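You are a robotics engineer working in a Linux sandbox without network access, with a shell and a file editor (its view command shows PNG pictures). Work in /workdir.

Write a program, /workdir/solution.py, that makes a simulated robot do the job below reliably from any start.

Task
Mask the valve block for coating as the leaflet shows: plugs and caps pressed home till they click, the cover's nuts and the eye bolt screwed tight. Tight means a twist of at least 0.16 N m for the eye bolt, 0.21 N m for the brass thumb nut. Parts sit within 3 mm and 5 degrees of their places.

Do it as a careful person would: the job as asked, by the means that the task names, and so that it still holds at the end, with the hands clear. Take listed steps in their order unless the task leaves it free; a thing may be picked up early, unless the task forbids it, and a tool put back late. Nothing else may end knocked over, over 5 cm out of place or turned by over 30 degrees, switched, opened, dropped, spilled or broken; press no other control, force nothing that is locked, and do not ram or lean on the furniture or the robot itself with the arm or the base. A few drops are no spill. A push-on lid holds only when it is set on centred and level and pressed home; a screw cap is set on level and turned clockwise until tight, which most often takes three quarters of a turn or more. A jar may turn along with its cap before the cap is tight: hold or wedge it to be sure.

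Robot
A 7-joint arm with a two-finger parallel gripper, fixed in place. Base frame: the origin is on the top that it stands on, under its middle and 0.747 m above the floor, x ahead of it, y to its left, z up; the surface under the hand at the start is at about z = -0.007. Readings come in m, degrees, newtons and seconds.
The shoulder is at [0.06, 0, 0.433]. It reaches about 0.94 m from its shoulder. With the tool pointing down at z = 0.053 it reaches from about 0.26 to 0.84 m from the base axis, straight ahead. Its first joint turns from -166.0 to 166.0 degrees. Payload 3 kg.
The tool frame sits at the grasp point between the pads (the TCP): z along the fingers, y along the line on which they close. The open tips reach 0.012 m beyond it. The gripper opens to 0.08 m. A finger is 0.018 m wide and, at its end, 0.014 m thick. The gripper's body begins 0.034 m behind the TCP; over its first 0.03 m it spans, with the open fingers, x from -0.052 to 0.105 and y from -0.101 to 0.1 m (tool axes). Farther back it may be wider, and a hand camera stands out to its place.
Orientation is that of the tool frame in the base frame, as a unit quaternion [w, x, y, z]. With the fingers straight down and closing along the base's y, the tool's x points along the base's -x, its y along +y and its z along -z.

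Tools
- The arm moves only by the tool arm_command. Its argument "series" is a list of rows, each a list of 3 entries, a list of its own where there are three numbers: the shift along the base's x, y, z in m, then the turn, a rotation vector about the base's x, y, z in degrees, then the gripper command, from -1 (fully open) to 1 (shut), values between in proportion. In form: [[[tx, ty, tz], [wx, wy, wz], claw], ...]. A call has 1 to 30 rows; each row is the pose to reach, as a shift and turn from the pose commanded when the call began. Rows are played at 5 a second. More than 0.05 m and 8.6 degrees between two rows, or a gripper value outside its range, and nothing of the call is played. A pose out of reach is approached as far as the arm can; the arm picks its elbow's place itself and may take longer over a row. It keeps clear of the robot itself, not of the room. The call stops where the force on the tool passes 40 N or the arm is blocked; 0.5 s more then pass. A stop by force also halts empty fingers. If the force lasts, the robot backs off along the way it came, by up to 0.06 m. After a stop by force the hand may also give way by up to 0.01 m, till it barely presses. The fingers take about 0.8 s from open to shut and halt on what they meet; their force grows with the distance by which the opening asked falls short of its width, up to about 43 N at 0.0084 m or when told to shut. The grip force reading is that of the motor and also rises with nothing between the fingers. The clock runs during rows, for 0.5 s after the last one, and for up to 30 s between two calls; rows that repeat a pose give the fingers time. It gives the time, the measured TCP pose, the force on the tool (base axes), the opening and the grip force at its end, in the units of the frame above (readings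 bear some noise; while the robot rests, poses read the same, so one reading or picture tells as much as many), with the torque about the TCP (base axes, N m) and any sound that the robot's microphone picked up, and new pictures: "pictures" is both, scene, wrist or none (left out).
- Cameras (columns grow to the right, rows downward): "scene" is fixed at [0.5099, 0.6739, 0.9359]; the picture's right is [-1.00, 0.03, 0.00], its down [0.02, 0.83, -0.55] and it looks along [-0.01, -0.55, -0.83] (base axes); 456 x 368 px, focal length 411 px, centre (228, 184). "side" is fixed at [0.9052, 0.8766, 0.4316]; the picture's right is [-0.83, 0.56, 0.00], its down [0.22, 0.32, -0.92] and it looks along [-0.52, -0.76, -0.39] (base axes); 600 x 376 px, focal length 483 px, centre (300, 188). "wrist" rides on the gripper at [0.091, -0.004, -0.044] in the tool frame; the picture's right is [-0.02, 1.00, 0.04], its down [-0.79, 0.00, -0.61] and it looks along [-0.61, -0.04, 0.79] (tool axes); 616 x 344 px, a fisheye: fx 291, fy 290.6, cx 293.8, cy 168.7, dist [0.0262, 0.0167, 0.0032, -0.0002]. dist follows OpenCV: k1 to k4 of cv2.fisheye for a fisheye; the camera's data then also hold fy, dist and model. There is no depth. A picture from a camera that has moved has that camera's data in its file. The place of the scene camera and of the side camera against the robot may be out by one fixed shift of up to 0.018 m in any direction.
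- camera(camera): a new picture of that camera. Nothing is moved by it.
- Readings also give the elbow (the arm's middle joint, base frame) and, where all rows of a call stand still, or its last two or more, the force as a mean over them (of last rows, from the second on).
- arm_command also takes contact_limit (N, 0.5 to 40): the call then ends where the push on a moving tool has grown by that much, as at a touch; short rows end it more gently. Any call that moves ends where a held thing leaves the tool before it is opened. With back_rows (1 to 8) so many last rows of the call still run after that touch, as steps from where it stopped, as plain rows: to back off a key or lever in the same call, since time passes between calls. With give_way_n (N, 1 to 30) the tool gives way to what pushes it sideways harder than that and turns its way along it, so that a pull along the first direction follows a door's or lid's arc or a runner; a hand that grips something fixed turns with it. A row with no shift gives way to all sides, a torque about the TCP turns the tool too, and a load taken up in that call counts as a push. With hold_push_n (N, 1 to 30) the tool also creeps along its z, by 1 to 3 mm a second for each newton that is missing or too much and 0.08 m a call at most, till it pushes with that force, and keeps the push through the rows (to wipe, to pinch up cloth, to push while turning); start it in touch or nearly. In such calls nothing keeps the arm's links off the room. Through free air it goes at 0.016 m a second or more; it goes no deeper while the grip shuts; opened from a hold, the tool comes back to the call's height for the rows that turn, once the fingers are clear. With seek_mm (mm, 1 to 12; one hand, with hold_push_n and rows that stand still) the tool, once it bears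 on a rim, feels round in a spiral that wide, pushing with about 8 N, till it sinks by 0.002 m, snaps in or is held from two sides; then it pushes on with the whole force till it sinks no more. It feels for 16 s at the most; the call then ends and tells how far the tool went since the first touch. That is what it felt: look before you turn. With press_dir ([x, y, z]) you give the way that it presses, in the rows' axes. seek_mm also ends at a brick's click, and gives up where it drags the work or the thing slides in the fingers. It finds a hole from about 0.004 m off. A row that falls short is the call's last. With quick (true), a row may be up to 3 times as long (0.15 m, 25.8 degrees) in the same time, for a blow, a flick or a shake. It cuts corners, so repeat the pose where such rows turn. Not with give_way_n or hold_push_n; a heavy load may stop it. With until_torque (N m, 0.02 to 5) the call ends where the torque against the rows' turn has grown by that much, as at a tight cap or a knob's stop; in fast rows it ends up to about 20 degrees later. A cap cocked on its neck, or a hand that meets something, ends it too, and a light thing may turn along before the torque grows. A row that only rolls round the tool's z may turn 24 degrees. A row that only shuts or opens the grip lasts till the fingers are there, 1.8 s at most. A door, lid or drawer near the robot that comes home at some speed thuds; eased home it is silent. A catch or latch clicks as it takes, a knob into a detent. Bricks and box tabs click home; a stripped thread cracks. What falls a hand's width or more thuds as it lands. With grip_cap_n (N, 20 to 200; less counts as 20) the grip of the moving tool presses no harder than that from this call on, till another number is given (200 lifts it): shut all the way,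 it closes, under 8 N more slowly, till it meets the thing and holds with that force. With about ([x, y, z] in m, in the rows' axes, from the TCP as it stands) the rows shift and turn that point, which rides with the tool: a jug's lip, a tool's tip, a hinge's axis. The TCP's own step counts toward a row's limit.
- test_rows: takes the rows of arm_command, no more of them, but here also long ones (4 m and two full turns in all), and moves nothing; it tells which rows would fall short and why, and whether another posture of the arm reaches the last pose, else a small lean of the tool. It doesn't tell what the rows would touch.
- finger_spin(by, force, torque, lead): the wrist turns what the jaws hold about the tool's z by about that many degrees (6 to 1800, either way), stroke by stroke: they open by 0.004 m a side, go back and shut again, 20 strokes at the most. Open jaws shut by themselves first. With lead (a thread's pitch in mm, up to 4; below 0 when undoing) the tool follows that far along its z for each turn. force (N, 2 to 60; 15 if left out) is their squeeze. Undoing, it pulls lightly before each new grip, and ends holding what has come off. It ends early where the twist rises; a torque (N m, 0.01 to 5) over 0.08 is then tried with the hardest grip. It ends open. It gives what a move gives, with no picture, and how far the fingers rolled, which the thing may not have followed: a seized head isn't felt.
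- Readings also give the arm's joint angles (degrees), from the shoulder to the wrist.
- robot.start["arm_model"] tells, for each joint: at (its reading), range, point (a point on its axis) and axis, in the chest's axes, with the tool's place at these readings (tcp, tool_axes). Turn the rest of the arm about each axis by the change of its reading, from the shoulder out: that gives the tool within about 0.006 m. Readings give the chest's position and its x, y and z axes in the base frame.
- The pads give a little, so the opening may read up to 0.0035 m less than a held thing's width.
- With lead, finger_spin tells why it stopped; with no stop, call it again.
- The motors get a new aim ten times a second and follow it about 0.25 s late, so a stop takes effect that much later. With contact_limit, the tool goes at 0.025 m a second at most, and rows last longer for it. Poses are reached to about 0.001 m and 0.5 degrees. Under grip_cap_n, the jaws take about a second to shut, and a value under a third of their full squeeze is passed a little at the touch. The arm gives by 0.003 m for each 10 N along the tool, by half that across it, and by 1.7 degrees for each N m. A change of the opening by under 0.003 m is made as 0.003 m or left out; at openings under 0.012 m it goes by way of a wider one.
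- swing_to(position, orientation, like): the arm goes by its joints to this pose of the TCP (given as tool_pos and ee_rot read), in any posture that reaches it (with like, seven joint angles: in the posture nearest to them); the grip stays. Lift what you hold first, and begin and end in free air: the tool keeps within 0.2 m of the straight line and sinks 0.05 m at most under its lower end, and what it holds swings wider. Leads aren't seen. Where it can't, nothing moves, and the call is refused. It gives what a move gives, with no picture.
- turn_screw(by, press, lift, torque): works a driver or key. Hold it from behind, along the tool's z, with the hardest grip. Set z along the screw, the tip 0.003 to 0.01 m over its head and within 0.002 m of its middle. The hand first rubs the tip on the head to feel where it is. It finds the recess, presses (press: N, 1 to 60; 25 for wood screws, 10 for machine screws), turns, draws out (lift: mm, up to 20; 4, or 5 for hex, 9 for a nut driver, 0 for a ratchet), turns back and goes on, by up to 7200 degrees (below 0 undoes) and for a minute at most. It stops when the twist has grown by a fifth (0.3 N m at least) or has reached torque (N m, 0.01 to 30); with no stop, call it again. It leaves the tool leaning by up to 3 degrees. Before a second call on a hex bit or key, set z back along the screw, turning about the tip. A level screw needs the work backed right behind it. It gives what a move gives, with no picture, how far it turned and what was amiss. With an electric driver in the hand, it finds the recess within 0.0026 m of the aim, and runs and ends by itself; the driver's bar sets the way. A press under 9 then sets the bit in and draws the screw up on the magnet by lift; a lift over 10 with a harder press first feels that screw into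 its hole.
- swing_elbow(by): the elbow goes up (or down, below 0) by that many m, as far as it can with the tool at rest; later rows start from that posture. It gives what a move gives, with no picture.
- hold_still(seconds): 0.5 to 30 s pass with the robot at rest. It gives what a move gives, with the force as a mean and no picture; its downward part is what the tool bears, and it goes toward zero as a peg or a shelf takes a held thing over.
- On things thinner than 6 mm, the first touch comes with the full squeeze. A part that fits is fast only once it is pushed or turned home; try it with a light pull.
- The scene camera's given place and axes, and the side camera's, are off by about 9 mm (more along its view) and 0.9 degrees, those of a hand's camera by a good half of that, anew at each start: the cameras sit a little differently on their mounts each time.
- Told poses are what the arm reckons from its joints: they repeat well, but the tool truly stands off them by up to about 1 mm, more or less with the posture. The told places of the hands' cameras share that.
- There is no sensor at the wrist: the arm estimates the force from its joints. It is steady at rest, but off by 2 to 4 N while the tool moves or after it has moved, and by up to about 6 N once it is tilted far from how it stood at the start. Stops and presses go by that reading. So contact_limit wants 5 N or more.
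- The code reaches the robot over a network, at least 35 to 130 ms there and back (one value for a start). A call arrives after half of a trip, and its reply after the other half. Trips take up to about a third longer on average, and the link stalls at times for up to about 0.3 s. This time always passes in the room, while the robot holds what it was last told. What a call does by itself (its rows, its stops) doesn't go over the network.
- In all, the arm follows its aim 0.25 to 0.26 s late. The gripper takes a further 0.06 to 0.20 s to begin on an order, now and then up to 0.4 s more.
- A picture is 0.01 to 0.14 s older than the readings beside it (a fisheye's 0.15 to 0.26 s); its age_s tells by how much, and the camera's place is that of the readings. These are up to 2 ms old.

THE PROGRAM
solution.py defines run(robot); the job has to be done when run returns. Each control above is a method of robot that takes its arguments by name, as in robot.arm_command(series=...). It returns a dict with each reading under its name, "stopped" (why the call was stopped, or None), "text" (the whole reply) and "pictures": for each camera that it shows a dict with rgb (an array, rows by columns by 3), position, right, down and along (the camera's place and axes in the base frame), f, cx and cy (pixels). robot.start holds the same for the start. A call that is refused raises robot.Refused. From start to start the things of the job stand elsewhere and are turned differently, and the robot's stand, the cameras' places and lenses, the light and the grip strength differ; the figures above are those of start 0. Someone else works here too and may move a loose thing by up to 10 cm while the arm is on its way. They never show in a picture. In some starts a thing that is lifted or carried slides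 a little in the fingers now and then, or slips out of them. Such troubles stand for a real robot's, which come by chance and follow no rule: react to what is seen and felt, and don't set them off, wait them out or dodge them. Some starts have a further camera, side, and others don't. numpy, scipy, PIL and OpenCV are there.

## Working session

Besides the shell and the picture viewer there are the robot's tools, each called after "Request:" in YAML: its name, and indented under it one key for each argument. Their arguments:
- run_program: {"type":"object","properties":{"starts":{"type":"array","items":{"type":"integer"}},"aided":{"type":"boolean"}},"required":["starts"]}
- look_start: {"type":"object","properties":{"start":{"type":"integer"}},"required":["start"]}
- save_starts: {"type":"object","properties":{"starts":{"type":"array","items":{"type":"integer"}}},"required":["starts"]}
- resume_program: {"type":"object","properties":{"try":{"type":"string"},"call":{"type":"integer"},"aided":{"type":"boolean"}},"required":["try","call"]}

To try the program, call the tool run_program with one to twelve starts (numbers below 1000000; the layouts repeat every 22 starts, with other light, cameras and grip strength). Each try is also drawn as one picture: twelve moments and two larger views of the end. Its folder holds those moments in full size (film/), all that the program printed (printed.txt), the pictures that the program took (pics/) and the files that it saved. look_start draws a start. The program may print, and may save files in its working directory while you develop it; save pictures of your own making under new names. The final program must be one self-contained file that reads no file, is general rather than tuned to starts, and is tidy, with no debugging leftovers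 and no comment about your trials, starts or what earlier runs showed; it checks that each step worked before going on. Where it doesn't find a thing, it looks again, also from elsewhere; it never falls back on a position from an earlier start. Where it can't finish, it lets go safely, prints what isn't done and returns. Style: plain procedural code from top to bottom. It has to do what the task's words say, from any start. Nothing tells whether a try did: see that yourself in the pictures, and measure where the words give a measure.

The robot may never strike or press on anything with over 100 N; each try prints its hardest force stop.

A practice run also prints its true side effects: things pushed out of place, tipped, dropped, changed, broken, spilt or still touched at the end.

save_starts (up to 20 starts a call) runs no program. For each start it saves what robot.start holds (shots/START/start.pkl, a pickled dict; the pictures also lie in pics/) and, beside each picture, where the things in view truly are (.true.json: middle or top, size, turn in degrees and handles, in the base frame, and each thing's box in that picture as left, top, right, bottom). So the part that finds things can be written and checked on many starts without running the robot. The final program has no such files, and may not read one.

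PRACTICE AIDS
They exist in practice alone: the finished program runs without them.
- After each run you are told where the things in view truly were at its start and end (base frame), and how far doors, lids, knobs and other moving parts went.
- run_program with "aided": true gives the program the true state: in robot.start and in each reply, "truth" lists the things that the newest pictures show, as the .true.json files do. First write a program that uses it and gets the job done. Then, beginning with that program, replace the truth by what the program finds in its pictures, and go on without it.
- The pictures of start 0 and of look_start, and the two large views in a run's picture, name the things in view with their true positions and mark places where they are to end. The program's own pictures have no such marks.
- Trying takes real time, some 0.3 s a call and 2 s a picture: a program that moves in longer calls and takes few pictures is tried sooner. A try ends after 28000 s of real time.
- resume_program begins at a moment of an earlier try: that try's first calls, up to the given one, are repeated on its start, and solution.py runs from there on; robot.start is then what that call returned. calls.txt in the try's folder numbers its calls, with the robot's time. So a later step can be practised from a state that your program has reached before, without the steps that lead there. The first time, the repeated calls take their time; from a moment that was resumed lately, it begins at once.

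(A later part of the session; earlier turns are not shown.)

```bash
cd /workdir && cat src/h_parts.py src/i_fit.py src/j_survey.py
```

```text
# ---------------------------------------------------------------- the parts

def lathe(*rings):
    """A convex round piece from its rings, each as radius and height in mm."""
    return np.vstack([circle(radius, 24) + UP * height for radius, height in rings]) / 1000


def plug(colour, tip, stem, flange, lying):
    pieces = [lathe((tip, 0), (stem - 0.4, 3), (stem, 12)), lathe((flange, 12), (flange, 15)),
              lathe((5.5, 15), (5.5, 33))]
    return Record(colour=colour, pieces=pieces, tilts=lying + (0, 180))


def ring_pieces(radius, thickness, height):
    section = circle(thickness, 10) + [radius, 0, 0]
    return [(np.vstack([section @ turn('y', a), section @ turn('y', a + 20)]) + UP * height) / 1000
            for a in range(0, 360, 20)]


# A part's frame has z along its axis as fitted, from its lowest point. It can rest at the given
# tilts of that axis from the upright; it then leans about its x.
KINDS = {
    'red': plug('red', 6.5, 9.3, 12.5, (90, 111, 72)),
    'blue': plug('blue', 4.2, 6.5, 9.5, (102.5, 72)),
    'green': plug('green', 2.2, 4.4, 7.5, (96, 72)),
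    'cap': Record(colour='yellow', tilts=(90, 0, 180), pieces=[lathe((7.7, 0), (7.7, 23.3), (6, 25))]),
    'nut': Record(colour='yellow', tilts=(0, 90, 180),
                  pieces=[lathe((8, 0), (8, 5)), lathe((12.6, 5), (12.6, 17))]),
    'eye bolt': Record(colour='grey', tilts=(101,), pieces=[
        lathe((3.4, 0), (3.4, 12)), lathe((9.5, 12), (9.5, 16)), *ring_pieces(12.3, 4.2, 32.5)]),
    'cover': Record(colour='grey', tilts=(0,),
                    pieces=[box_skin(box(pose(), (-0.022, -0.05, 0), (0.022, 0.05, 0.013)), 0.02)]),
}
HUES = {'red': (1.0, -0.2), 'blue': (-0.42, 0.47), 'green': (-0.54, -0.47), 'yellow': (0.28, -1.08),
        'grey': (0.04, 0.01)}
# The areas in square mm that the parts may show to a camera. From afar, a nut passes for a cap.
AREAS = {'red': (280, 1400), 'blue': (120, 900), 'green': (110, 900), 'cap': (130, 1300),
         'eye bolt': (300, 1600), 'cover': (2200, 6500)}
SURROUND = np.vstack([circle(0.06), circle(0.08)])


def shape(job, kind):
    return [job.size * piece for piece in KINDS[kind].pieces]


def height_of(job, kind):
    return np.vstack(shape(job, kind))[:, 2].max()


def part_boxes(job, part):
    if part.T is None:
        reach = 0.056 if part.kind == 'cover' else 0.028 if part.kind == 'eye bolt' else 0.017
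        return [box(pose(at=part.at), (-reach, -reach, -0.01), (reach, reach, 0.018))]
    pieces = shape(job, part.kind)
    pieces = pieces[:2] + [np.vstack(pieces[2:])] if len(pieces) > 3 else pieces
    return [box(part.T, piece.min(0), piece.max(0)) for piece in pieces]


def hue_of(log):
    """Red and blue against green."""
    return log[..., ::2] - log[..., 1:2]


def colour_share(job, hue, colour, ground):
    """About 1 where a hue is that colour's, and 0 or less where it is the ground's or another part's."""
    own = np.array(job.hues[colour])
    others = [ground] + [other for name, other in job.hues.items() if name != colour]
    return np.min([(hue - other) @ (own - other) / length(own - other) ** 2 for other in others], 0)


def learn_ground(job, views):
    """The hues of the bench and of the block in this light."""
    rim = to_base(job.block, circle(1, 60) * [0.19, 0.12, 0] - UP * BLOCK[2])
    top = to_base(job.block, circle(1, 30) * [0.06, 0.05, 0])
    for name, points in (('bench', rim), ('grey', top)):
        seen = [hue_of(sample(view.log, project(view, points)))[sample(view.free, project(view, points)) > 0.99]
                for view in views]
        job.hues[name] = np.median(np.vstack(seen), 0)


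def floor_under(job, point):
    """The height of the face that a thing at this point would lie on."""
    for solid in (block_body(job), job.holder):
        if solid and np.all(np.abs(to_local(solid.T, point)[:2]) < solid.half[:2]):
            return solid.T[2, 3] + solid.half[2]
    return job.bench


def spot_parts(job, view, free):
    """Patches of the parts' colours and sizes in a view: (kind, middle, hue)."""
    hue, found = hue_of(view.log), []
    masks = {colour: colour_share(job, hue, colour, job.hues['bench']) > 0.5 for colour in HUES}
    coloured = masks['red'] | masks['blue'] | masks['green'] | masks['yellow']
    masks['grey'] = grown(grown(masks['grey'] & ~grown(coloured, 2), 2), -2)
    on_block = hidden_by(view, [block_body(job), *block_fittings(job)], 2)
    ground = (length(hue - job.hues['bench']) < 0.17) | on_block | hidden_by(view, [job.holder], 2)
    inner = grown(np.pad(free[1:-1, 1:-1], 1), -1)
    for colour, mask in masks.items():
        mask = mask & free & ~on_block if colour == 'grey' else mask & free
        count, labels, stats, middles = cv2.connectedComponentsWithStats(mask.astype(np.uint8))
        cut = np.bincount(labels[~inner], minlength=count)
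        compact = length(stats[:, 2:4]) ** 2 < 9 * stats[:, 4]
        for i in np.flatnonzero((stats[:, 4] > 20) & (cut < 4) & compact):
            for level in (job.block[2, 3], job.holder.T[2, 3] + job.holder.half[2], job.bench):
                at = on_level(view, middles[i], level + 0.01)
                if floor_under(job, at) >= level - 1e-6:
                    break
            area = stats[i, 4] * (1000 * length(view.T[:3, 3] - at) / view.focal[0] / job.size) ** 2
            kinds = [kind for kind, (least, most) in AREAS.items()
                     if KINDS[kind].colour == colour and least < area < most]
            if kinds and well_seen(view, at):
                around = sample(np.float32(np.dstack([ground & free, free])), project(view, at + SURROUND))
                if around[:, 0].sum() > 0.6 * around[:, 1].sum():
                    found.append((kinds[0], at, np.median(hue[labels == i], 0)))
    return found


def well_seen(view, point):
    sight = view.T[:3, 3] - point
    return length(sight) < 0.72 and angle_between(sight, UP) < 58 and length(point[:2]) < 1.02


def update_parts(job, view):
    """Notes where a view shows loose parts, and forgets those that it shows to be gone."""
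    fitted = [solid for part in job.parts if part.seat or part is job.held for solid in part_boxes(job, part)]
    free = (view.free > 0.5) & ~hidden_by(view, [job.leaflet, *STAND[:3]] + [padded(b, 0.002) for b in fitted], 3)
    unseen = [part for part in job.parts if not part.seat and part is not job.held]
    for kind, at, hue in spot_parts(job, view, free):
        alike = [part for part in unseen if length((part.at - at)[:2]) < 0.022
                 and (part.kind == kind or (part.kind, kind) == ('nut', 'cap'))]
        if alike:
            part = min(alike, key=lambda other: length(other.at - at))
            unseen = [other for other in unseen if other is not part]
            if part.T is None or length((part.at - at)[:2]) > 0.012:
                part.at, part.T = (part.at + at) / 2, None
            part.trust = min(part.trust + 1, 4)
        else:
            job.parts.append(Record(kind=kind, at=at, T=None, hue=hue, trust=1, seat=None, failures=0))
    screens = [block_body(job), job.holder]
    for part in unseen:
        reach = 0.06 if part.kind == 'cover' else 0.03
        whole = sample(np.float32(free), project(view, part.at + circle(reach, 12))).min() > 0.99
        if whole and well_seen(view, part.at) and in_sight(view.T[:3, 3], part.at, screens):
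            part.trust -= 1
    job.parts = [part for part in job.parts if part.trust > 0]


# ---------------------------------------------------------------- a part's pose from its outline

def close_up(view, middle, reach, half=110):
    """The part of a view around a point, as a camera without distortion would take it."""
    sight = middle - view.T[:3, 3]
    crop = Record(T=pose(turn_onto(view.T[:3, 2], sight) @ view.T[:3, :3], view.T[:3, 3]), fisheye=None,
                  focal=np.full(2, half * length(sight) / reach), centre=np.full(2, half - 0.5))
    pixels = np.stack(np.meshgrid(np.arange(2 * half), np.arange(2 * half)), -1)
    source = project(view, view.T[:3, 3] + rays(crop, pixels))
    crop.rgb, crop.log = sample(view.rgb, source), sample(view.log, source)
    crop.free = sample(view.free, source) > 0.99
    return crop


def part_crop(job, view, kind, middle):
    """A close-up with a vote for each pixel: 1 where it shows such a part, -1 where it does not."""
    colour = KINDS[kind].colour
    crop = close_up(view, middle, {'cover': 0.085, 'eye bolt': 0.045}.get(kind, 0.033))
    for solid in (block_body(job), job.holder):
        sides = np.trunc(np.clip(to_local(solid.T, [middle, view.T[:3, 3]]) / solid.half, -1, 1))
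        if sides[0].any() and not np.any(sides[0] * sides[1] > 0):
            crop.free &= ~hidden_by(crop, [solid], 2)
    hue = hue_of(crop.log)
    if crop.free.mean() < 0.1:
        share = np.zeros(crop.free.shape)
    elif colour == 'grey':
        share = grey_share(job, crop, kind)
    else:
        share = colour_share(job, hue, colour, job.hues['bench'])
        share /= np.clip(np.percentile(share[crop.free], 97), 0.8, 2)
    crop.votes = np.float32(np.clip((share - 0.42) * 6, -1, 1) * crop.free)
    return crop


def grey_share(job, crop, kind):
    """How much each pixel differs from the ground around it, towards grey or, for metal, in light."""
    hue, light = hue_of(crop.log), crop.log.mean(-1)
    ground = np.median(hue[crop.free], 0)
    share = colour_share(job, hue, 'grey', ground)
    share /= np.clip(np.percentile(share[crop.free], 97 if kind == 'eye bolt' else 92), 0.6, 2)
    if kind == 'eye bolt':
        share += 0.5 * np.clip(light - np.median(light[crop.free]), -1, 0.6)
    return share


def silhouette(crop, pieces, T):
    local = to_local(crop.T, to_base(T, np.vstack(pieces)))
    pixels = np.round(16 * (crop.centre + crop.focal * local[:, :2] / local[:, 2:])).astype(np.int32)
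    mask = np.zeros(crop.free.shape, np.uint8)
    for corners in np.split(pixels, np.cumsum([len(piece) for piece in pieces])[:-1]):
        cv2.fillConvexPoly(mask, cv2.convexHull(corners), 1, shift=4)
    return mask


def overlap(crops, pieces, T):
    """How well the outline at a pose agrees with the votes, from 0 to 1."""
    common, joint = 0, 1.0
    for crop in crops:
        mask = silhouette(crop, pieces, T)
        yes, no = np.array(cv2.mean(crop.split_votes, mask)[:2]) * cv2.countNonZero(mask)
        common, joint = common + yes, joint + crop.all_for + no
    return common / joint


def keep_patch(crop, middle):
    """Drops the votes for all but the large patch nearest to a point; gives that patch's middle pixel."""
    count, labels, stats, middles = cv2.connectedComponentsWithStats(np.uint8(grown(crop.votes > 0, 3)))
    away = length(middles - project(crop, middle))
    best = np.argmax(np.r_[0.1, stats[1:, 4] / (1 + (away[1:] / 40) ** 2)])
    crop.votes[(labels != best) & (crop.votes > 0)] = 0
    crop.split_votes = np.dstack([np.maximum(crop.votes, 0), np.maximum(-crop.votes, 0)])
    crop.all_for = crop.split_votes[..., 0].sum()
    return middles[best]


def resting_pose(job, kind, x, y, yaw, tilt, floor):
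    """The pose of a part that rests on a floor with its middle over x, y."""
    R = turn('z', yaw) @ turn('x', tilt)
    middle = R[:, 2] * height_of(job, kind) / 2
    return pose(R, (x - middle[0], y - middle[1], floor - (np.vstack(shape(job, kind)) @ R[2]).min()))


def middle_of(job, kind, T):
    return to_base(T, UP * height_of(job, kind) / 2)


def fit_resting(job, views, kind, near):
    """The ways in which a part may rest near a point, the likeliest first: a list of (overlap, pose)."""
    pieces, floor = shape(job, kind), floor_under(job, near)
    crops = [part_crop(job, view, kind, near) for view in views]
    pixels = [keep_patch(crop, near) for crop in crops]
    seen = on_level(crops[0], pixels[0], floor + 0.009)
    starts = []
    for tilt in KINDS[kind].tilts:
        span = 180 if kind == 'cover' else 360 if tilt % 180 else 1
        trials = []
        for yaw in range(0, span, 10):
            T = resting_pose(job, kind, seen[0], seen[1], yaw, tilt, floor)
            rows, columns = np.nonzero(silhouette(crops[0], pieces, T))
            if len(rows):
                x, y, _ = 2 * seen - on_level(crops[0], [columns.mean(), rows.mean()], seen[2])
                trials.append((overlap(crops, pieces, resting_pose(job, kind, x, y, yaw, tilt, floor)), x, y, yaw, tilt))
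        trials.sort(reverse=True)
        starts += trials[:1] + [trial for trial in trials if abs(wrapped(trial[3] - trials[0][3])) > 120][:1]
    fits = []
    for _, x, y, yaw, tilt in sorted(starts, reverse=True)[:4]:
        found, score = polish(lambda p: overlap(crops, pieces, resting_pose(job, kind, *p, tilt, floor)),
                              [x, y, yaw], [0.001, 0.001, 5], 90)
        fits.append((score, resting_pose(job, kind, *found, tilt, floor)))
    return sorted(fits, key=lambda fit: -fit[0]) or [(0, pose(at=near))]


def refit(job, view, kind, placed, steps):
    """The best overlap and its three values p, for a part that is at about placed(p = 0).
    The overlap is None where most of the part is hidden."""
    middle, pieces = middle_of(job, kind, placed(np.zeros(3))), shape(job, kind)
    crop = part_crop(job, view, kind, middle)
    if np.mean(crop.free[silhouette(crop, pieces, placed(np.zeros(3))) > 0]) < 0.5:
        return None, np.zeros(3)
    keep_patch(crop, middle)
    found, score = polish(lambda p: overlap([crop], pieces, placed(p)), np.zeros(3), steps, 90)
    return score, found


# ---------------------------------------------------------------- getting to know the bench

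def new_job(robot):
    start = robot.start
    job = Record(robot=robot, limits=np.array(start['arm_model']['range'], float), claw=-1.0,
                 camera_fix=pose(), calibrated=False, bench=-0.005, size=1.0, hues=dict(HUES),
                 block=None, leaflet=None, holder=None, parts=[], filled=set(), held=None, in_hand=None,
                 clicked=False, chance=np.random.default_rng(0))
    take_readings(job, start)
    job.aim, job.mount = job.tool, inverse(job.tool) @ make_view(start['pictures']['wrist']).told
    scene = make_view(start['pictures']['scene'])
    job.middle = turn('z', bearing(on_level(scene, scene.centre, job.bench))) @ [0.45, 0, job.bench]
    job.room = ConvexHull([(-0.08, 0), (-0.08, 0.09), (0.06, 0), (0.06, 0.09)])
    extend_room(job, [circle(0.1) + job.middle, circle(0.05) + job.tool[:3, 3]])
    return job


def locate_block(job):
    """Looks over the bench from high up until the block is seen."""
    best = 0.35
    for side, far in ((0, 1), (25, 1.1), (-25, 1.1), (0, 1.4), (55, 1), (-55, 1)):
        spot = turn('z', side) @ job.middle * [far, far, 1]
        score, block, size = find_block(look_at(job, spot, 0.48), spot + UP * BLOCK[2], 0.42)
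        if score > best:
            best, job.block, job.size = score, block, size
        if best > 0.7:
            break
    if job.block is None:
        raise Trouble('the valve block is not to be seen')
    job.middle = to_base(job.block, (0, -0.08, 0))
    extend_room(job, to_base(job.block, circle(1) * [0.22, 0.2, 0] + [0, -0.08, 0]))


def overview(job, x, y, side=(0, 0, 1), distance=0.46):
    """A look from high up at a place on the bench, given in the block's frame."""
    spot = to_base(job.block, (x, y, -BLOCK[2]))
    spot[:2] *= max(1, 0.33 / length(spot[:2]))
    return look_at(job, spot, distance, job.block[:3, :3] @ side)


def measure_block(job, views):
    """Looks closely at the block from several sides, to fix its place and the camera's seat."""
    views = list(views)
    facing = bearing(job.block[:3, 3])
    for turned, side in ((75, (0, 0, 1)), (60, (0.4, 0.5, 1)), (0, (0.7, 0, 1)), (0, (-0.4, 0, 1)),
                         (-60, (0.4, -0.5, 1)), (-75, (0, 0, 1))):
        view = look_at(job, to_base(job.block, (0.03, 0, 0)), 0.19, turn('z', facing) @ side, facing + turned)
        view.holes = sight_holes(job, view, 0.008)
        views.append(view)
        calibrate(job, views)
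    for view in views:
        view.holes = sight_holes(job, view, 0.002)
    if calibrate(job, views) > 0.6 or sum(len(view.holes) for view in views[-6:]) < 20:
        raise Trouble('the holes of the block do not fit its pattern')
    job.calibrated = True
    return views


def survey(job):
    """Finds the block, the leaflet, the holder and the parts."""
    locate_block(job)
    views = [overview(job, *place) for place in (
        (-0.3, -0.08), (-0.12, 0.12, (0, -0.35, 1)), (0, -0.12), (0.12, 0.12, (0, -0.35, 1)),
        (0.33, 0.03), (0.25, -0.15))]
    for view in views:
        score, block, _ = find_block(view, job.block[:3, 3], 0.2)
        same = score > 0.3 and length((block - job.block)[:3, 3]) < 0.04
        view.holes = sight_holes(job, view, 0.008, block) if same else np.zeros((0, 5))
    calibrate(job, views)
    for x in (-0.25, 0.25, 0):
        score, leaflet = find_leaflet(job, views)
        if score > 0.33:
            break
        views.append(overview(job, x, 0.2, (0, -0.5, 1), 0.55))
    else:
        raise Trouble('the leaflet is not to be seen')
    job.leaflet = leaflet
    for place in ((0.25, -0.05, (-0.3, -0.3, 1)), (0, -0.2), (-0.25, -0.1)):
        score, job.holder = find_holder(job, views)
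        if score > 0.45:
            break
        views.append(overview(job, *place))
    views = measure_block(job, views)
    job.holder = find_holder(job, views[:-6])[1]
    learn_ground(job, views)
    for view in views:
        blank_hand(view, job.mount @ job.camera_fix, FULL_OPENING, 8)
        update_parts(job, view)
    known = np.vstack([part.at for part in job.parts if part.trust > 1] + [box_skin(block_body(job), 1)])
    job.worktop = ConvexHull(known[:, :2])
    extend_room(job, known)
    return views
```

```bash
cd /workdir && cat src/k_grasp.py src/l_find.py
```

```text
# ---------------------------------------------------------------- choosing grasps

HOVER = 0.04
PLAY = 0.016


def grip_width(job, kind):
    return job.size * {'cap': 0.0154, 'nut': 0.0265, 'eye bolt': 0.034, 'cover': 0.044}.get(kind, 0.011)


def tilt_of(T):
    return angle_between(T[:3, 2], UP)


def grasp(job, kind, slant, spin=0):
    """The tool's pose in a part's frame: the fingers come in at `slant` to its axis and close across it,
    with the camera on the side of the part's lower end."""
    ahead = TIP * np.cos(np.radians(slant)) + 0.009 * np.sin(np.radians(slant))
    height = {'cap': 0.006 + ahead, 'nut': 0.003 + ahead, 'cover': 0.002 + ahead,
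              'eye bolt': job.size * 0.0325 + 0.002}.get(kind, job.size * 0.015 + 0.0015 + ahead)
    return pose(turn('z', spin - 90) @ turn('y', 180 - slant), UP * height)


def off_floor(job, T, opening):
    """A grasp, raised if the fingertips would meet the face below."""
    tips = to_base(T, [(x, y, TIP) for x in (-0.009, 0.009) for y in (-0.014 - opening / 2, 0.014 + opening / 2)])
    return shifted(T, UP * max(floor_under(job, T[:3, 3]) + 0.001 - tips[:, 2].min(), 0))


def from_overhead(job, part, poses, opening, costs=0):
    """Yields those of the poses that the hand can sink into from above, the roomiest and easiest first."""
    poses, solids = np.reshape(poses, (-1, 4, 4)), obstacles(job, part)
    openings, gaps = np.zeros(len(poses)) + opening, np.zeros(len(poses))
    for i in np.unique(postures(job, poses)[0]):
        gaps[i] = hand_clearance(job, poses[i], openings[i], solids)
    usable = np.flatnonzero(gaps > 0.0008)
    for way in reachable(job, poses[usable], (costs + 0.002 / np.maximum(gaps, 1e-4))[usable]):
        way.index = usable[way.index]
        way.opening, way.above = openings[way.index], shifted(way.T, UP * HOVER)
        way.q = nearest_posture(job, way.above, way.q)
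        if way.q is not None and all(hand_clearance(job, shifted(way.T, UP * rise), way.opening, solids) > 0.001
                                     for rise in (HOVER / 2, HOVER)):
            yield way


def first(ways):
    return next(ways, None)


def seat_pose(job, seat):
    return job.block @ pose(at=job.size * seat.at)


def way_to_seat(job, part, seat, in_hand):
    """The best tool pose that has a part in its seat, when it is held like that, or None."""
    spins = np.arange(0, 360, 180 if part.kind == 'cover' else 10)
    poses = seat_pose(job, seat) @ pose(turn('z', spins)) @ inverse(in_hand)
    return first(from_overhead(job, part, poses, grip_width(job, part.kind) + PLAY / 2))


def fitting_grasps(job, part, T, seat):
    """The grasps (in its frame) by which a part that lies at T could go to its seat, and their costs."""
    tilt, opening = tilt_of(T), grip_width(job, part.kind) + PLAY
    if tilt < 20:
        spins = range(0, 360, 180 if part.kind == 'cover' else 30)
        return [(grasp(job, part.kind, 0, spin), 0) for spin in spins]
    found = []
    for pitch in () if part.kind == 'nut' or tilt > 150 else (35, 42, 48, 53):
        held = grasp(job, part.kind, tilt - pitch)
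        held[1, 3] = (off_floor(job, T @ held, opening) - T @ held)[2, 3] / T[2, 1]
        way = way_to_seat(job, part, seat, inverse(held))
        if way:
            found.append((held, way.cost))
    return found


def way_to_fit(job, part, seat):
    """The best way to take a part so that it can go to its seat without a new grip, or None."""
    grasps = fitting_grasps(job, part, part.T, seat)
    return first(from_overhead(job, part, [part.T @ held for held, _ in grasps],
                               grip_width(job, part.kind) + PLAY, np.array([cost for _, cost in grasps])))


def wrong_way_up(part):
    return tilt_of(part.T) > (20 if part.kind == 'nut' else 150)


def way_to_shift(job, part):
    """The best way to take a part just to lay it elsewhere, or None. Askew grips are a last resort."""
    lying = 20 < tilt_of(part.T) < 150
    corners = to_base(part.T, np.vstack(shape(job, part.kind)))
    handle = to_base(part.T, UP * job.size * (0.0325 if part.kind == 'eye bolt' else 0.026))
    square = (0, 180) if lying or part.kind == 'cover' else range(0, 360, 20)
    any_pitch = (-53, -45, -30, -15, 0, 10, 20, 30)
    choices = [(square, any_pitch), (range(0, 360, 15), any_pitch)]
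    if wrong_way_up(part):
        choices.insert(0, ([0] if lying else square, [-53, -45]))
    for skews, pitches in choices:
        poses, openings, costs = [], [], []
        for skew, pitch, lean in ((s, p, l) for s in skews for p in pitches for l in (0, -10, 10)):
            R = tool_turn(bearing(part.T[:, 0]) - 90 + skew, pitch, lean)
            by_handle = skew in square and part.kind not in ('cap', 'nut', 'cover') and tilt_of(part.T) < 150
            at = handle if by_handle else part.at
            opening = 2 * np.abs((corners - at) @ R[:, 1]).max() + 0.008
            if opening < FULL_OPENING:
                poses.append(off_floor(job, pose(R, at), opening))
                openings.append(opening)
                costs.append(abs(pitch) / 60 + abs(lean) / 15
                             + (skew not in square) * min(abs(wrapped(skew, 180)), 15 + abs(wrapped(skew, 90))) / 15)
        way = first(from_overhead(job, part, poses, np.array(openings), np.array(costs)))
        if way:
            return way
    return None


def free_spots(job, part):
    """Places on the bench with room around them, the handiest first."""
    grid = level_grid(np.r_[job.middle[:2], job.bench], 0.42, 0.02).reshape(-1, 3)
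    gaps = [box_distance(solid, grid + UP * rise) for solid in obstacles(job, part) for rise in (0.01, 0.08)]
    gap = np.min(gaps + [depth_inside(job.worktop, grid) + 0.045], 0)
    cost = 0.1 / np.maximum(gap, 1e-3) + ((length(grid[:, :2]) - 0.52) / 0.22) ** 2
    spots = []
    for i in np.argsort(cost):
        if gap[i] > height_of(job, part.kind) and len(spots) < 18 and all(length(grid[i] - spot) > 0.05 for spot in spots):
            spots.append(grid[i])
    return spots


def way_to_lay(job, seat=None):
    """Where to lay the held part down; if a seat is given, so that it can be fitted from there."""
    part, opening = job.held, job.opening + PLAY
    load = to_base(job.in_hand, np.vstack(shape(job, part.kind)))
    height = 0.0005 - (np.vstack([load, finger_skin(opening)]) @ job.rest_turn[2]).min()
    turns, spots = turn('z', np.arange(0, 360, 20)) @ job.rest_turn, free_spots(job, part)
    lays = [pose(turns, spot + UP * height) for spot in spots]
    grasps = fitting_grasps(job, part, lays[0][0] @ job.in_hand, seat)[:4] if seat and lays else []
    for k in range(0, len(lays) if grasps else 0, 3):
        some = np.vstack(lays[k:k + 3])
        picks = [T @ job.in_hand @ held for T in some for held, _ in grasps]
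        costs = np.tile([cost for _, cost in grasps], len(some))
        for pick in from_overhead(job, part, picks, opening, costs):
            way = first(from_overhead(job, part, some[pick.index // len(grasps)], opening))
            if way:
                return way
    for poses in lays:
        way = first(from_overhead(job, part, poses, opening))
        if way:
            return way
    raise Trouble('there is no free place on the bench')


# ---------------------------------------------------------------- finding a part

def is_good_fit(kind, score):
    return score > {'eye bolt': 0.55, 'nut': 0.62}.get(kind, 0.75)


def likeliest(job, views, kinds, near):
    """The best fit among the given kinds, with some favour for a kind's usual tilt: (overlap, pose, kind)."""
    fits = [(score, T, kind) for kind in kinds for score, T in fit_resting(job, views, kind, near)]
    return max(fits, key=lambda fit: fit[0] + 0.03 * (abs(tilt_of(fit[1]) - KINDS[fit[2]].tilts[0]) < 1))


def mouth_darkness(job, view, T, end):
    """How much darker than its rim the middle of a cap's end is."""
    light = [sample(view.log, project(view, to_base(T, job.size * circle(radius) + UP * end)))[:, :2].mean(-1)
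             for radius in (0.002, 0.0055)]
    return np.median(light[1]) - np.median(light[0])


def with_mouth_found(job, view, T):
    """A cap's pose, turned end for end if the view shows that its mouth is at the other end."""
    top = height_of(job, 'cap')
    top_is_seen = to_local(T, view.T[:3, 3])[2] > top / 2
    mouth_is_seen = mouth_darkness(job, view, T, top * top_is_seen) > 0.15
    return T @ pose(turn('y', 180), UP * top) if top_is_seen == mouth_is_seen else T


def by_its_holes(job, view, kind, T):
    """The pose of an upright nut or cover, refined by the holes in its top; None where none is seen."""
    radius, places = (0.0045, (-0.0347, 0.0347)) if kind == 'cover' else (0.0037, (0,))
    expected = [to_base(T, (0, job.size * y, height_of(job, kind))) for y in places]
    pairs = [(at, measure_hole(view, at, job.size * radius, 0.004)) for at in expected]
    pairs = np.array([pair for pair in pairs if pair[1] is not None])
    if len(pairs) == 0:
        return None
    before, after = pairs.mean(0)
    yaw = np.diff([bearing(line) for line in pairs[-1] - pairs[0]])[0]
    return pose(turn('z', yaw), after) @ pose(at=-before) @ T


def has_holes_up(kind, T):
    return kind in ('nut', 'cover') and tilt_of(T) < 20


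def inspect(job, part):
    """Looks closely at a part, from above and then from one end, to learn what it is and how it lies."""
    distance = 0.2 if part.kind == 'cover' else 0.15
    part.T = None
    views = [look_at(job, part.at, distance)]
    update_parts(job, views[0])
    score, T, kind = likeliest(job, views, ('cap', 'nut') if part.kind == 'cap' else [part.kind], part.at)
    if is_good_fit(kind, score + 0.05) and kind != 'cover':
        along = unit(T[:3, 2] * [1, 1, 0] + 0.01 * part.at)
        at = middle_of(job, kind, T)
        views.append(look_at(job, at, 0.13, [UP + 1.2 * along, UP - 1.2 * along]))
        score, T, kind = likeliest(job, views, [kind], at)
    if not is_good_fit(kind, score):
        raise Trouble(f'no {part.kind} is to be made out where one was seen')
    if kind == 'cap':
        T = with_mouth_found(job, views[1], T)
    refined = by_its_holes(job, views[0], kind, T) if has_holes_up(kind, T) else None
    part.kind, part.T = kind, T if refined is None else refined
    part.at, part.trust = middle_of(job, kind, part.T), 4
    if part not in job.parts:
        job.parts.append(part)


def candidates(job, kind):
    """The loose parts that may be of a kind, the most promising first."""
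    parts = [part for part in job.parts
             if not part.seat and (part.kind == kind or (part.kind, kind, part.T is None) == ('cap', 'nut', True))]
    return sorted(parts, key=lambda part: (part.failures, part.trust < 2, length(part.at - job.middle)))


def search(job, kind):
    """Looks over the bench until a further part of a kind turns up."""
    known = candidates(job, kind)
    x, y, _ = to_local(job.block, job.tool[:3, 3])
    places = [(x, y, UP, 0.3), (x, y)] + sorted(
        [(a, b) for a in (-0.3, -0.1, 0.1, 0.3, 0.5) for b in (-0.25, -0.05, 0.12)],
        key=lambda place: np.hypot(place[0] - x, place[1] - y))
    for place in places:
        try:
            update_parts(job, overview(job, *place))
        except Trouble:
            continue
        if any(part not in known for part in candidates(job, kind)):
            return


def find_part(job, kind):
    """A loose part of a kind, inspected."""
    for _ in range(8):
        if not any(part.failures < 2 for part in candidates(job, kind)):
            search(job, kind)
        for part in candidates(job, kind)[:1]:
            try:
                inspect(job, part)
            except Trouble:
                part.failures += 1
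            if part.T is not None and part.kind == kind:
                return part
    raise Trouble(f'no loose {kind} is to be found')
```

```bash
cd /workdir && cat src/m_handle.py src/n_fasten.py src/o_main.py; echo ------; cat dev_tail.py; echo -----; cat m1.py; echo ----; cat m2.py; cat build.sh G.sh ed.py
```

```text
# ---------------------------------------------------------------- taking, laying and setting parts

def sink(job, T, limit, step=0.004):
    """Goes slowly to a pose, or till the tool touches something; gives the height left to go."""
    move(job, T, step, contact_limit=limit)
    return job.tool[2, 3] - T[2, 3]


def rise(job, by=HOVER):
    reply = move(job, shifted(job.aim, UP * by), 0.012)
    if reply['stopped']:
        raise Trouble(f'the hand could not rise: {reply["stopped"]}')


def check_held(job):
    if job.opening < 0.004:
        raise Trouble(f'the {job.held.kind} is not between the fingers')


def grip(job, kind):
    """Shuts the fingers gently. A soft cap has to stay round, so it is gripped anew till it is barely squeezed."""
    if kind != 'cap':
        set_fingers(job, 0, 20)
        return
    width = grip_width(job, kind)
    for attempt in range(10):
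        if attempt:
            set_fingers(job, width + 0.006)
        set_fingers(job, width - 0.0011 - 0.0002 * (attempt % 3))
        stay(job, 1)
        if job.squeeze > 1.2 and job.opening > width - 0.0016 - 0.0001 * attempt:
            return


def seen_again(job, view, part):
    """A part's pose as a view shows it now, if it still lies about as it did."""
    def placed(p):
        return pose(turn('z', p[2]), part.at + [p[0], p[1], 0]) @ shifted(part.T, -part.at)

    shows_turn = part.kind == 'cover' or 20 < tilt_of(part.T) < 150
    score, p = refit(job, view, part.kind, placed, [0.001, 0.001, 3 * shows_turn])
    if length(p[:2]) > 0.006 or abs(p[2]) > 12 or not (score is None or is_good_fit(part.kind, score + 0.1)):
        update_parts(job, view)
        raise Trouble(f'the {part.kind} no longer lies as it did')
    refined = by_its_holes(job, view, part.kind, part.T) if has_holes_up(part.kind, part.T) else None
    return placed(p) if refined is None else refined


def pick(job, part, way):
    """Takes a part and lifts it, after a last look at it."""
    set_fingers(job, way.opening)
    travel(job, way.above, way.q)
    view, in_hand = look(job), inverse(way.T) @ part.T
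    if part.seat:
        check_standing(job, view, part)
    T = way.T if part.seat else seen_again(job, view, part) @ inverse(in_hand)
    move_freely(job, shifted(T, UP * 0.025))
    if sink(job, T, 9) > 0.002:
        raise Trouble(f'the hand met something on its way down to the {part.kind}')
    job.held, job.rest_turn, part.seat = part, T[:3, :3], None
    job.in_hand = shifted(in_hand, to_local(job.tool, T[:3, 3]) * [1, 0, 1])
    grip(job, part.kind)
    rise(job)
    check_held(job)


def let_go(job, seat=None):
    """Opens the fingers, notes where the part is left, and lifts the hand clear."""
    part, T = job.held, job.tool @ job.in_hand
    if seat:
        T[:3, 3] = seat_pose(job, seat)[:3, 3]
    set_fingers(job, job.opening + 0.009)
    job.held, part.seat, part.T, part.at = None, seat, T, middle_of(job, part.kind, T)
    rise(job)


def lay_down(job, seat=None):
    way = way_to_lay(job, seat)
    travel(job, way.above, way.q)
    check_held(job)
    sink(job, way.T, 7)
    let_go(job)


def shift_part(job, part, seat):
    """Lays a part where, and so that, it can be taken for its seat."""
    way = way_to_shift(job, part)
    if way is None:
        raise Trouble(f'the hand cannot get at the {part.kind}')
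    pick(job, part, way)
    if wrong_way_up(part) and way.T[2, 0] > 0.6:
        job.rest_turn = tool_turn(0, 30)
    lay_down(job, seat)


def take_for(job, part, seat):
    """Gets a part into the hand with a grip that suits its seat."""
    for _ in range(4):
        way = way_to_fit(job, part, seat)
        if way:
            return pick(job, part, way)
        shift_part(job, part, seat)
        inspect(job, part)
    raise Trouble(f'the {part.kind} will not lie so that it can be fitted')


def sight_load(job):
    look(job)
    return 0


def set_in(job, seat):
    """Carries the held part to its seat, lowers it in, feeling around if it bears on the rim, and lets go."""
    way = way_to_seat(job, job.held, seat, job.in_hand)
    if way is None:
        raise Trouble(f'the {seat.kind} cannot be brought to its place in this grip')
    travel(job, way.above, way.q)
    check_held(job)
    depth = job.size * (seat.rim - seat.at[2])
    move_freely(job, shifted(way.T, UP * (depth + 0.008)))
    if abs(sight_load(job)) > 0.0025:
        raise Trouble(f'the {seat.kind} has slid in the fingers')
    job.clicked = False
    if seat.kind == 'cap':
        move(job, shifted(way.T, UP * (depth - 0.006)), 0.002)
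        if sight_load(job) > 0.0025:
            raise Trouble('the cap does not go onto its stud')
        move(job, shifted(way.T, UP * 0.003), 0.003)
    elif sink(job, way.T, 8, 0.002) > min(0.6 * depth, 0.004):
        stay(job, 5, hold_push_n=8, seek_mm=4, press_dir=[0, 0, -1])
        if sink(job, shifted(job.aim, UP * (way.T - job.aim)[2, 3]), 8, 0.002) > min(0.6 * depth, 0.004):
            raise Trouble(f'the {seat.kind} does not go into its place')
    let_go(job, seat)


# ---------------------------------------------------------------- pressing and screwing home

THREAD_PITCH = 0.00125


def check_standing(job, view, part):
    """Makes sure that a view shows the part's colour where its head should be."""
    crop = part_crop(job, view, part.kind, part.at)
    head = silhouette(crop, shape(job, part.kind)[-1:], part.T) > 0
    share = np.mean(crop.votes[head] > 0)
    if share < 0.6:
        job.parts.remove(part)
        update_parts(job, view)
        raise Trouble(f'the {part.kind} does not stand in its place')
    return share


def home_pose(job, part):
    return shifted(part.T, UP * (job.block[2, 3] + job.size * ORDER[part.kind][1] - part.T[2, 3]))


def press_home(job, part):
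    """Presses on a plug or cap with the shut fingers, harder each time, till it clicks."""
    top = to_base(home_pose(job, part), UP * height_of(job, part.kind))
    heading, pitch = (v.ravel() for v in np.meshgrid(np.arange(0, 360, 15.0), [0, -15, 15, -30]))
    R = tool_turn(heading, pitch)
    tips = np.c_[0.009 * np.sign(pitch), 0 * pitch, 0 * pitch + TIP]
    way = first(from_overhead(job, part, pose(R, top - np.einsum('nij,nj->ni', R, tips)), 0, np.abs(pitch) / 5))
    if way is None:
        raise Trouble(f'the hand cannot get over the {part.kind}')
    travel(job, way.above, way.q)
    set_fingers(job, 0)
    check_standing(job, look(job), part)
    for force in (16, 25, 33):
        if job.clicked:
            break
        move_freely(job, shifted(way.T, UP * 0.008), 0.012)
        sink(job, shifted(way.T, -UP * 0.012), force, 0.002)
    move_freely(job, way.above, 0.012)
    if not job.clicked:
        raise Trouble(f'the {part.kind} does not click home')


def roll(job, angle, shift=(0, 0, 0), step=23, **options):
    """Rolls the upright tool clockwise by an angle."""
    count = int(abs(angle) / step) + 1
    rows = [[(share * np.array(shift)).tolist(), [0, 0, float(-share * angle)], job.claw]
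            for share in np.arange(1, count + 1) / count]
    aim = pose(turn('z', -angle) @ job.aim[:3, :3], job.aim[:3, 3] + shift)
    return call(job, 'arm_command', aim, series=rows, **options)


def room_to_roll(job, part, way, sense):
    """How far the open hand can roll from a grip, clockwise (1) or back (-1)."""
    solids, most = obstacles(job, part), abs(job.limits[6, max(sense, 0)] - way.q[6]) - 10
    for angle in np.arange(5, most + 5, 5):
        if hand_clearance(job, way.T @ pose(turn('z', sense * angle)), way.opening, solids) < 0.004:
            return angle - 5
    return max(most, 0)


def screw_home(job, part):
    """Screws a nut or the eye bolt down, stroke by stroke, till it is tight."""
    is_nut, home = part.kind == 'nut', home_pose(job, part)
    spins = range(0, 360, 20) if is_nut else (90, 270)
    grips = [shifted(home @ grasp(job, part.kind, 0, spin), UP * (0.002 if is_nut else 0.015)) for spin in spins]
    way = first(from_overhead(job, part, grips, grip_width(job, part.kind) + 0.009))
    if way is None:
        raise Trouble(f'the hand cannot get over the {part.kind}')
    angle = room_to_roll(job, part, way, 1)
    stroke = angle + room_to_roll(job, part, way, -1) if is_nut else 180
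    travel(job, way.above, way.q)
    set_fingers(job, way.opening)
    view = look(job)
    if is_nut:
        check_standing(job, view, part)
    sink(job, way.T, 8)
    turned = 0
    while turned < 12 * 360:
        set_fingers(job, 0, 200 if is_nut else 20)
        options = {} if is_nut else dict(until_torque=0.35)
        a = roll(job, angle, -UP * THREAD_PITCH * angle / 360, **options)
        b = set_fingers(job, way.opening)
        twist = a['wrist_torque'][2] - b['wrist_torque'][2]
        turned += angle
        say(job, 'twist', round(twist, 2), turned)
        true_near(job, part.at)
        if twist > 0.08 or a['stopped']:
            break
        roll(job, -stroke, way.T[:3, 3] - job.aim[:3, 3])
        angle = stroke
    checkpoint(job, part=part, way=way)
    rise(job)


# ---------------------------------------------------------------- the job

def difficulty(job, part, seat):
    return min([cost for _, cost in fitting_grasps(job, part, part.T, seat)], default=np.inf)


def bring_part(job, kind, seats):
    """Sets a loose part into the open seat that is hardest to get at, if need be by way of the easiest."""
    part = find_part(job, kind)
    costs = [difficulty(job, part, seat) for seat in seats]
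    stages = [seats[np.argmax(costs)]]
    if min(costs) < max(costs) == np.inf:
        stages.insert(0, seats[np.argmin(costs)])
    for seat in stages:
        take_for(job, part, seat)
        set_in(job, seat)
    return part


def recover(job):
    """Gets the hand clear and empty after a step that went wrong."""
    rise(job, max(job.block[2, 3] + 0.07 - job.tool[2, 3], 0.002))
    if job.held and job.opening < 0.004:
        job.parts.remove(job.held)
        job.held = None
    if job.held:
        lay_down(job)


def fit_next(job, seats):
    """Fits one more part, of the kind that is next in the order."""
    kind = seats[0].kind
    for attempt in range(6):
        try:
            if attempt:
                recover(job)
            part = bring_part(job, kind, [seat for seat in seats if seat.kind == kind])
            if kind in TIGHT:
                screw_home(job, part)
            elif kind != 'cover':
                press_home(job, part)
        except Trouble as trouble:
            last = trouble
        else:
            part.T = home_pose(job, part)
            job.filled.add(part.seat.hole)
            return seats.remove(part.seat)
    raise last


------

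# ---- dev harness
import pickle,time,copy,sys,os
np.set_printoptions(precision=4,suppress=True,linewidth=200)
class Logged:
    def __init__(s,robot,n=0):
        s.r=robot; s.start=robot.start; s.Refused=robot.Refused; s.n=n; s.f=open('log.txt','w',buffering=1); s.last=None
    def __getattr__(s,name):
        def f(**a):
            b={k:v for k,v in a.items() if k not in('series','position','orientation','like')}
            if 'series' in a: b['rows']=(len(a['series']),np.round(np.array(a['series'][-1][0])*1000,1).tolist(),round(float(length(a['series'][-1][1])),1),round(a['series'][-1][2],2))
            try: r=getattr(s.r,name)(**a)
            except s.Refused as e:
                print('REFUSED',name,b,e,file=s.f); raise
            s.n+=1; s.last=r
            if name=='camera': return r
            extra=[l for l in r['text'].split('\n') if l.split(':')[0] not in('time_s','tool_pos','ee_rot','wrist_force','mean force','wrist_torque','opening','gripper_force','joint angles','elbow','chest position','chest axes',"joints allow a turn about the tool's z of")]
            if name=='hold_still' and not extra: return r
            if 'like' in a: b=dict(q=np.round(r['joint angles']).astype(int).tolist(),dq=int(np.abs(np.array(a['like'])-r['joint angles']).max()),err=round(1000*float(length(np.array(a['position'])-r['tool_pos'])),1))
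            print(s.n,r['time_s'],name[:5],b,r['tool_pos'],'F',r['wrist_force'],'M',r['wrist_torque'][2],'o',r['opening'],r['gripper_force'],*extra,file=s.f)
            return r
        return f
def say(job,*a): print('   #',*a,file=job.robot.f)
def checkpoint(job,**more):
    r=job.robot; job.robot=None
    pickle.dump((job,more),open(f'ck_{r.n}.pkl','wb')); job.robot=r; say(job,'checkpoint',r.n)
class Unp(pickle.Unpickler):
    def find_class(s,m,n): return Record if n in('Record','SimpleNamespace') else super().find_class(m,n)
import types
Record.__reduce__=lambda s:(types.SimpleNamespace,(),vars(s))
def restore(robot,path):
    job,more=Unp(open('/workdir/runs/'+path,'rb')).load(); job.robot=Logged(robot,int(path.split('_')[-1][:-4])); take_readings(job,robot.start); return job,more
def true_near(job,at):
    r=job.robot.camera(camera='wrist'); T=r.get('truth') or []
    T=T['things'] if isinstance(T,dict) else T
    if T:
        t=min((t for t in T if t['size'][0]<.11),key=lambda t:length(np.array(t['centre'])-at)); say(job,'TRUE',t['name'],t['centre'],'tilt',t.get('tilt'),'yaw',t.get('yaw'),'blk',(to_local(job.block,t['centre'])*1000).round(1)); return t
def spy(name,show):
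    f=globals()[name]
    def g(job,*a,**k):
        try: r=f(job,*a,**k)
        except Trouble as e:
            if not getattr(e,'said',0): say(job,'TROUBLE in',name,e); e.said=1
            raise
        t=show(job,r,*a)
        if t is not None: say(job,name,*t)
        return r
    globals()[name]=g
R3=lambda v:np.round(v,3).tolist()
spy('likeliest',lambda j,r,v,*a:(len(v),r[2],round(r[0],2),'tilt',round(tilt_of(r[1])),R3(middle_of(j,r[2],r[1]))))
spy('mouth_darkness',lambda j,r,v,T,e:(round(r,2),'angle',round(angle_between(to_local(T,v.T[:3,3]),UP)),'call',j.robot.n))
spy('refit',lambda j,r,*a:(r[0] and round(r[0],2),np.round(r[1]*[1000,1000,1],1)))
for n in ('inspect','pick','shift_part','lay_down','search'): spy(n,lambda j,r,*a:())
spy('set_in',lambda j,r,*a:(r,))
def slim(v): return dict(vars(v),rgb=np.uint8(v.rgb),log=None,free=v.free>.5)
spy('check_standing',lambda j,r,*a:(round(r,2),))
_sl=sight_load
def sight_load(job):
    v=look(job); t=true_near(job,job.tool[:3,3]); e=middle_of(job,job.held.kind,job.tool@job.in_hand)
    pickle.dump((slim(v),job.held.kind,job.tool,job.in_hand,job.opening,t),open(f'load_{job.robot.n}.pkl','wb'))
    if t: say(job,'load err',((t['centre']-e)@turn('z',bearing(job.tool[:,0]))*1000).round(1),t['tilt'],job.opening,job.squeeze); return (t['centre']-e)[2]
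    return 0
spy('by_its_holes',lambda j,r,v,k,T:(r is not None and ((r-T)[:2,3]*1000).round(1),))
spy('press_home',lambda j,r,*a:None); spy('screw_home',lambda j,r,*a:None); spy('bring_part',lambda j,r,*a:None); spy('recover',lambda j,r,*a:None)
-----
spy('check_standing',lambda j,r,*a:(round(r,2),))
def sight_load(job):
    v=look(job); t=true_near(job,job.tool[:3,3]); e=middle_of(job,job.held.kind,job.tool@job.in_hand)
    if t: say(job,'load err',((t['centre']-e)@job.tool[:3,:3]*1000).round(1))
    pickle.dump((slim(v),job.held.kind,job.tool,job.in_hand,job.opening,t),open(f'load_{job.robot.n}.pkl','wb'))
def run(robot):
    job=new_job(Logged(robot)); seats=list_seats()
    try:
        survey(job)
        while seats:
            checkpoint(job,seats=seats); say(job,'=====',seats[0].kind)
            fit_next(job,seats); true_near(job,job.tool[:3,3])
    except Trouble as e: print('FAILED',e)
    rise(job,.1)
----
def run(robot):
    job,m=restore(robot,'027_start0/ck_39.pkl'); seats=list_seats()[11:]; job.aim=job.tool; job.bench-=.0004
    while seats:
        checkpoint(job,seats=seats); say(job,'=====',seats[0].kind)
        fit_next(job,seats); true_near(job,job.tool[:3,3])
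    rise(job,.1)
#!/bin/bash
# usage: build.sh files...   -> solution.py
cd /workdir; cat "$@" > solution.py
#!/bin/bash
# G.sh run_dir from_pattern : compact log
grep '#' /workdir/runs/$1/log.txt | cut -c5-${3:-140} | sed 's/masking //; s/yellow stud //; s/brass thumb //' | grep -v "likeliest 1\|^ pick\|^ inspect\|^ lay_down\|^ set_in\|checkpoint" | sed -n "/$2/,\$p"
def sub(f,a,b):
    import glob; f=glob.glob(f'/workdir/src/{f}_*.py')[0] if len(f)==1 else f
    s=open(f).read(); assert s.count(a)==1,(f,s.count(a),a); open(f,'w').write(s.replace(a,b))
def redef(f,name,new):
    import glob,re; f=glob.glob(f'/workdir/src/{f}_*.py')[0] if len(f)==1 else f
    s=open(f).read(); a=s.index(f'def {name}('); b=s.index('\n\n\n',a)+3
    open(f,'w').write(s[:a]+(new.strip('\n')+'\n\n\n' if new.strip() else '')+s[b:])
```

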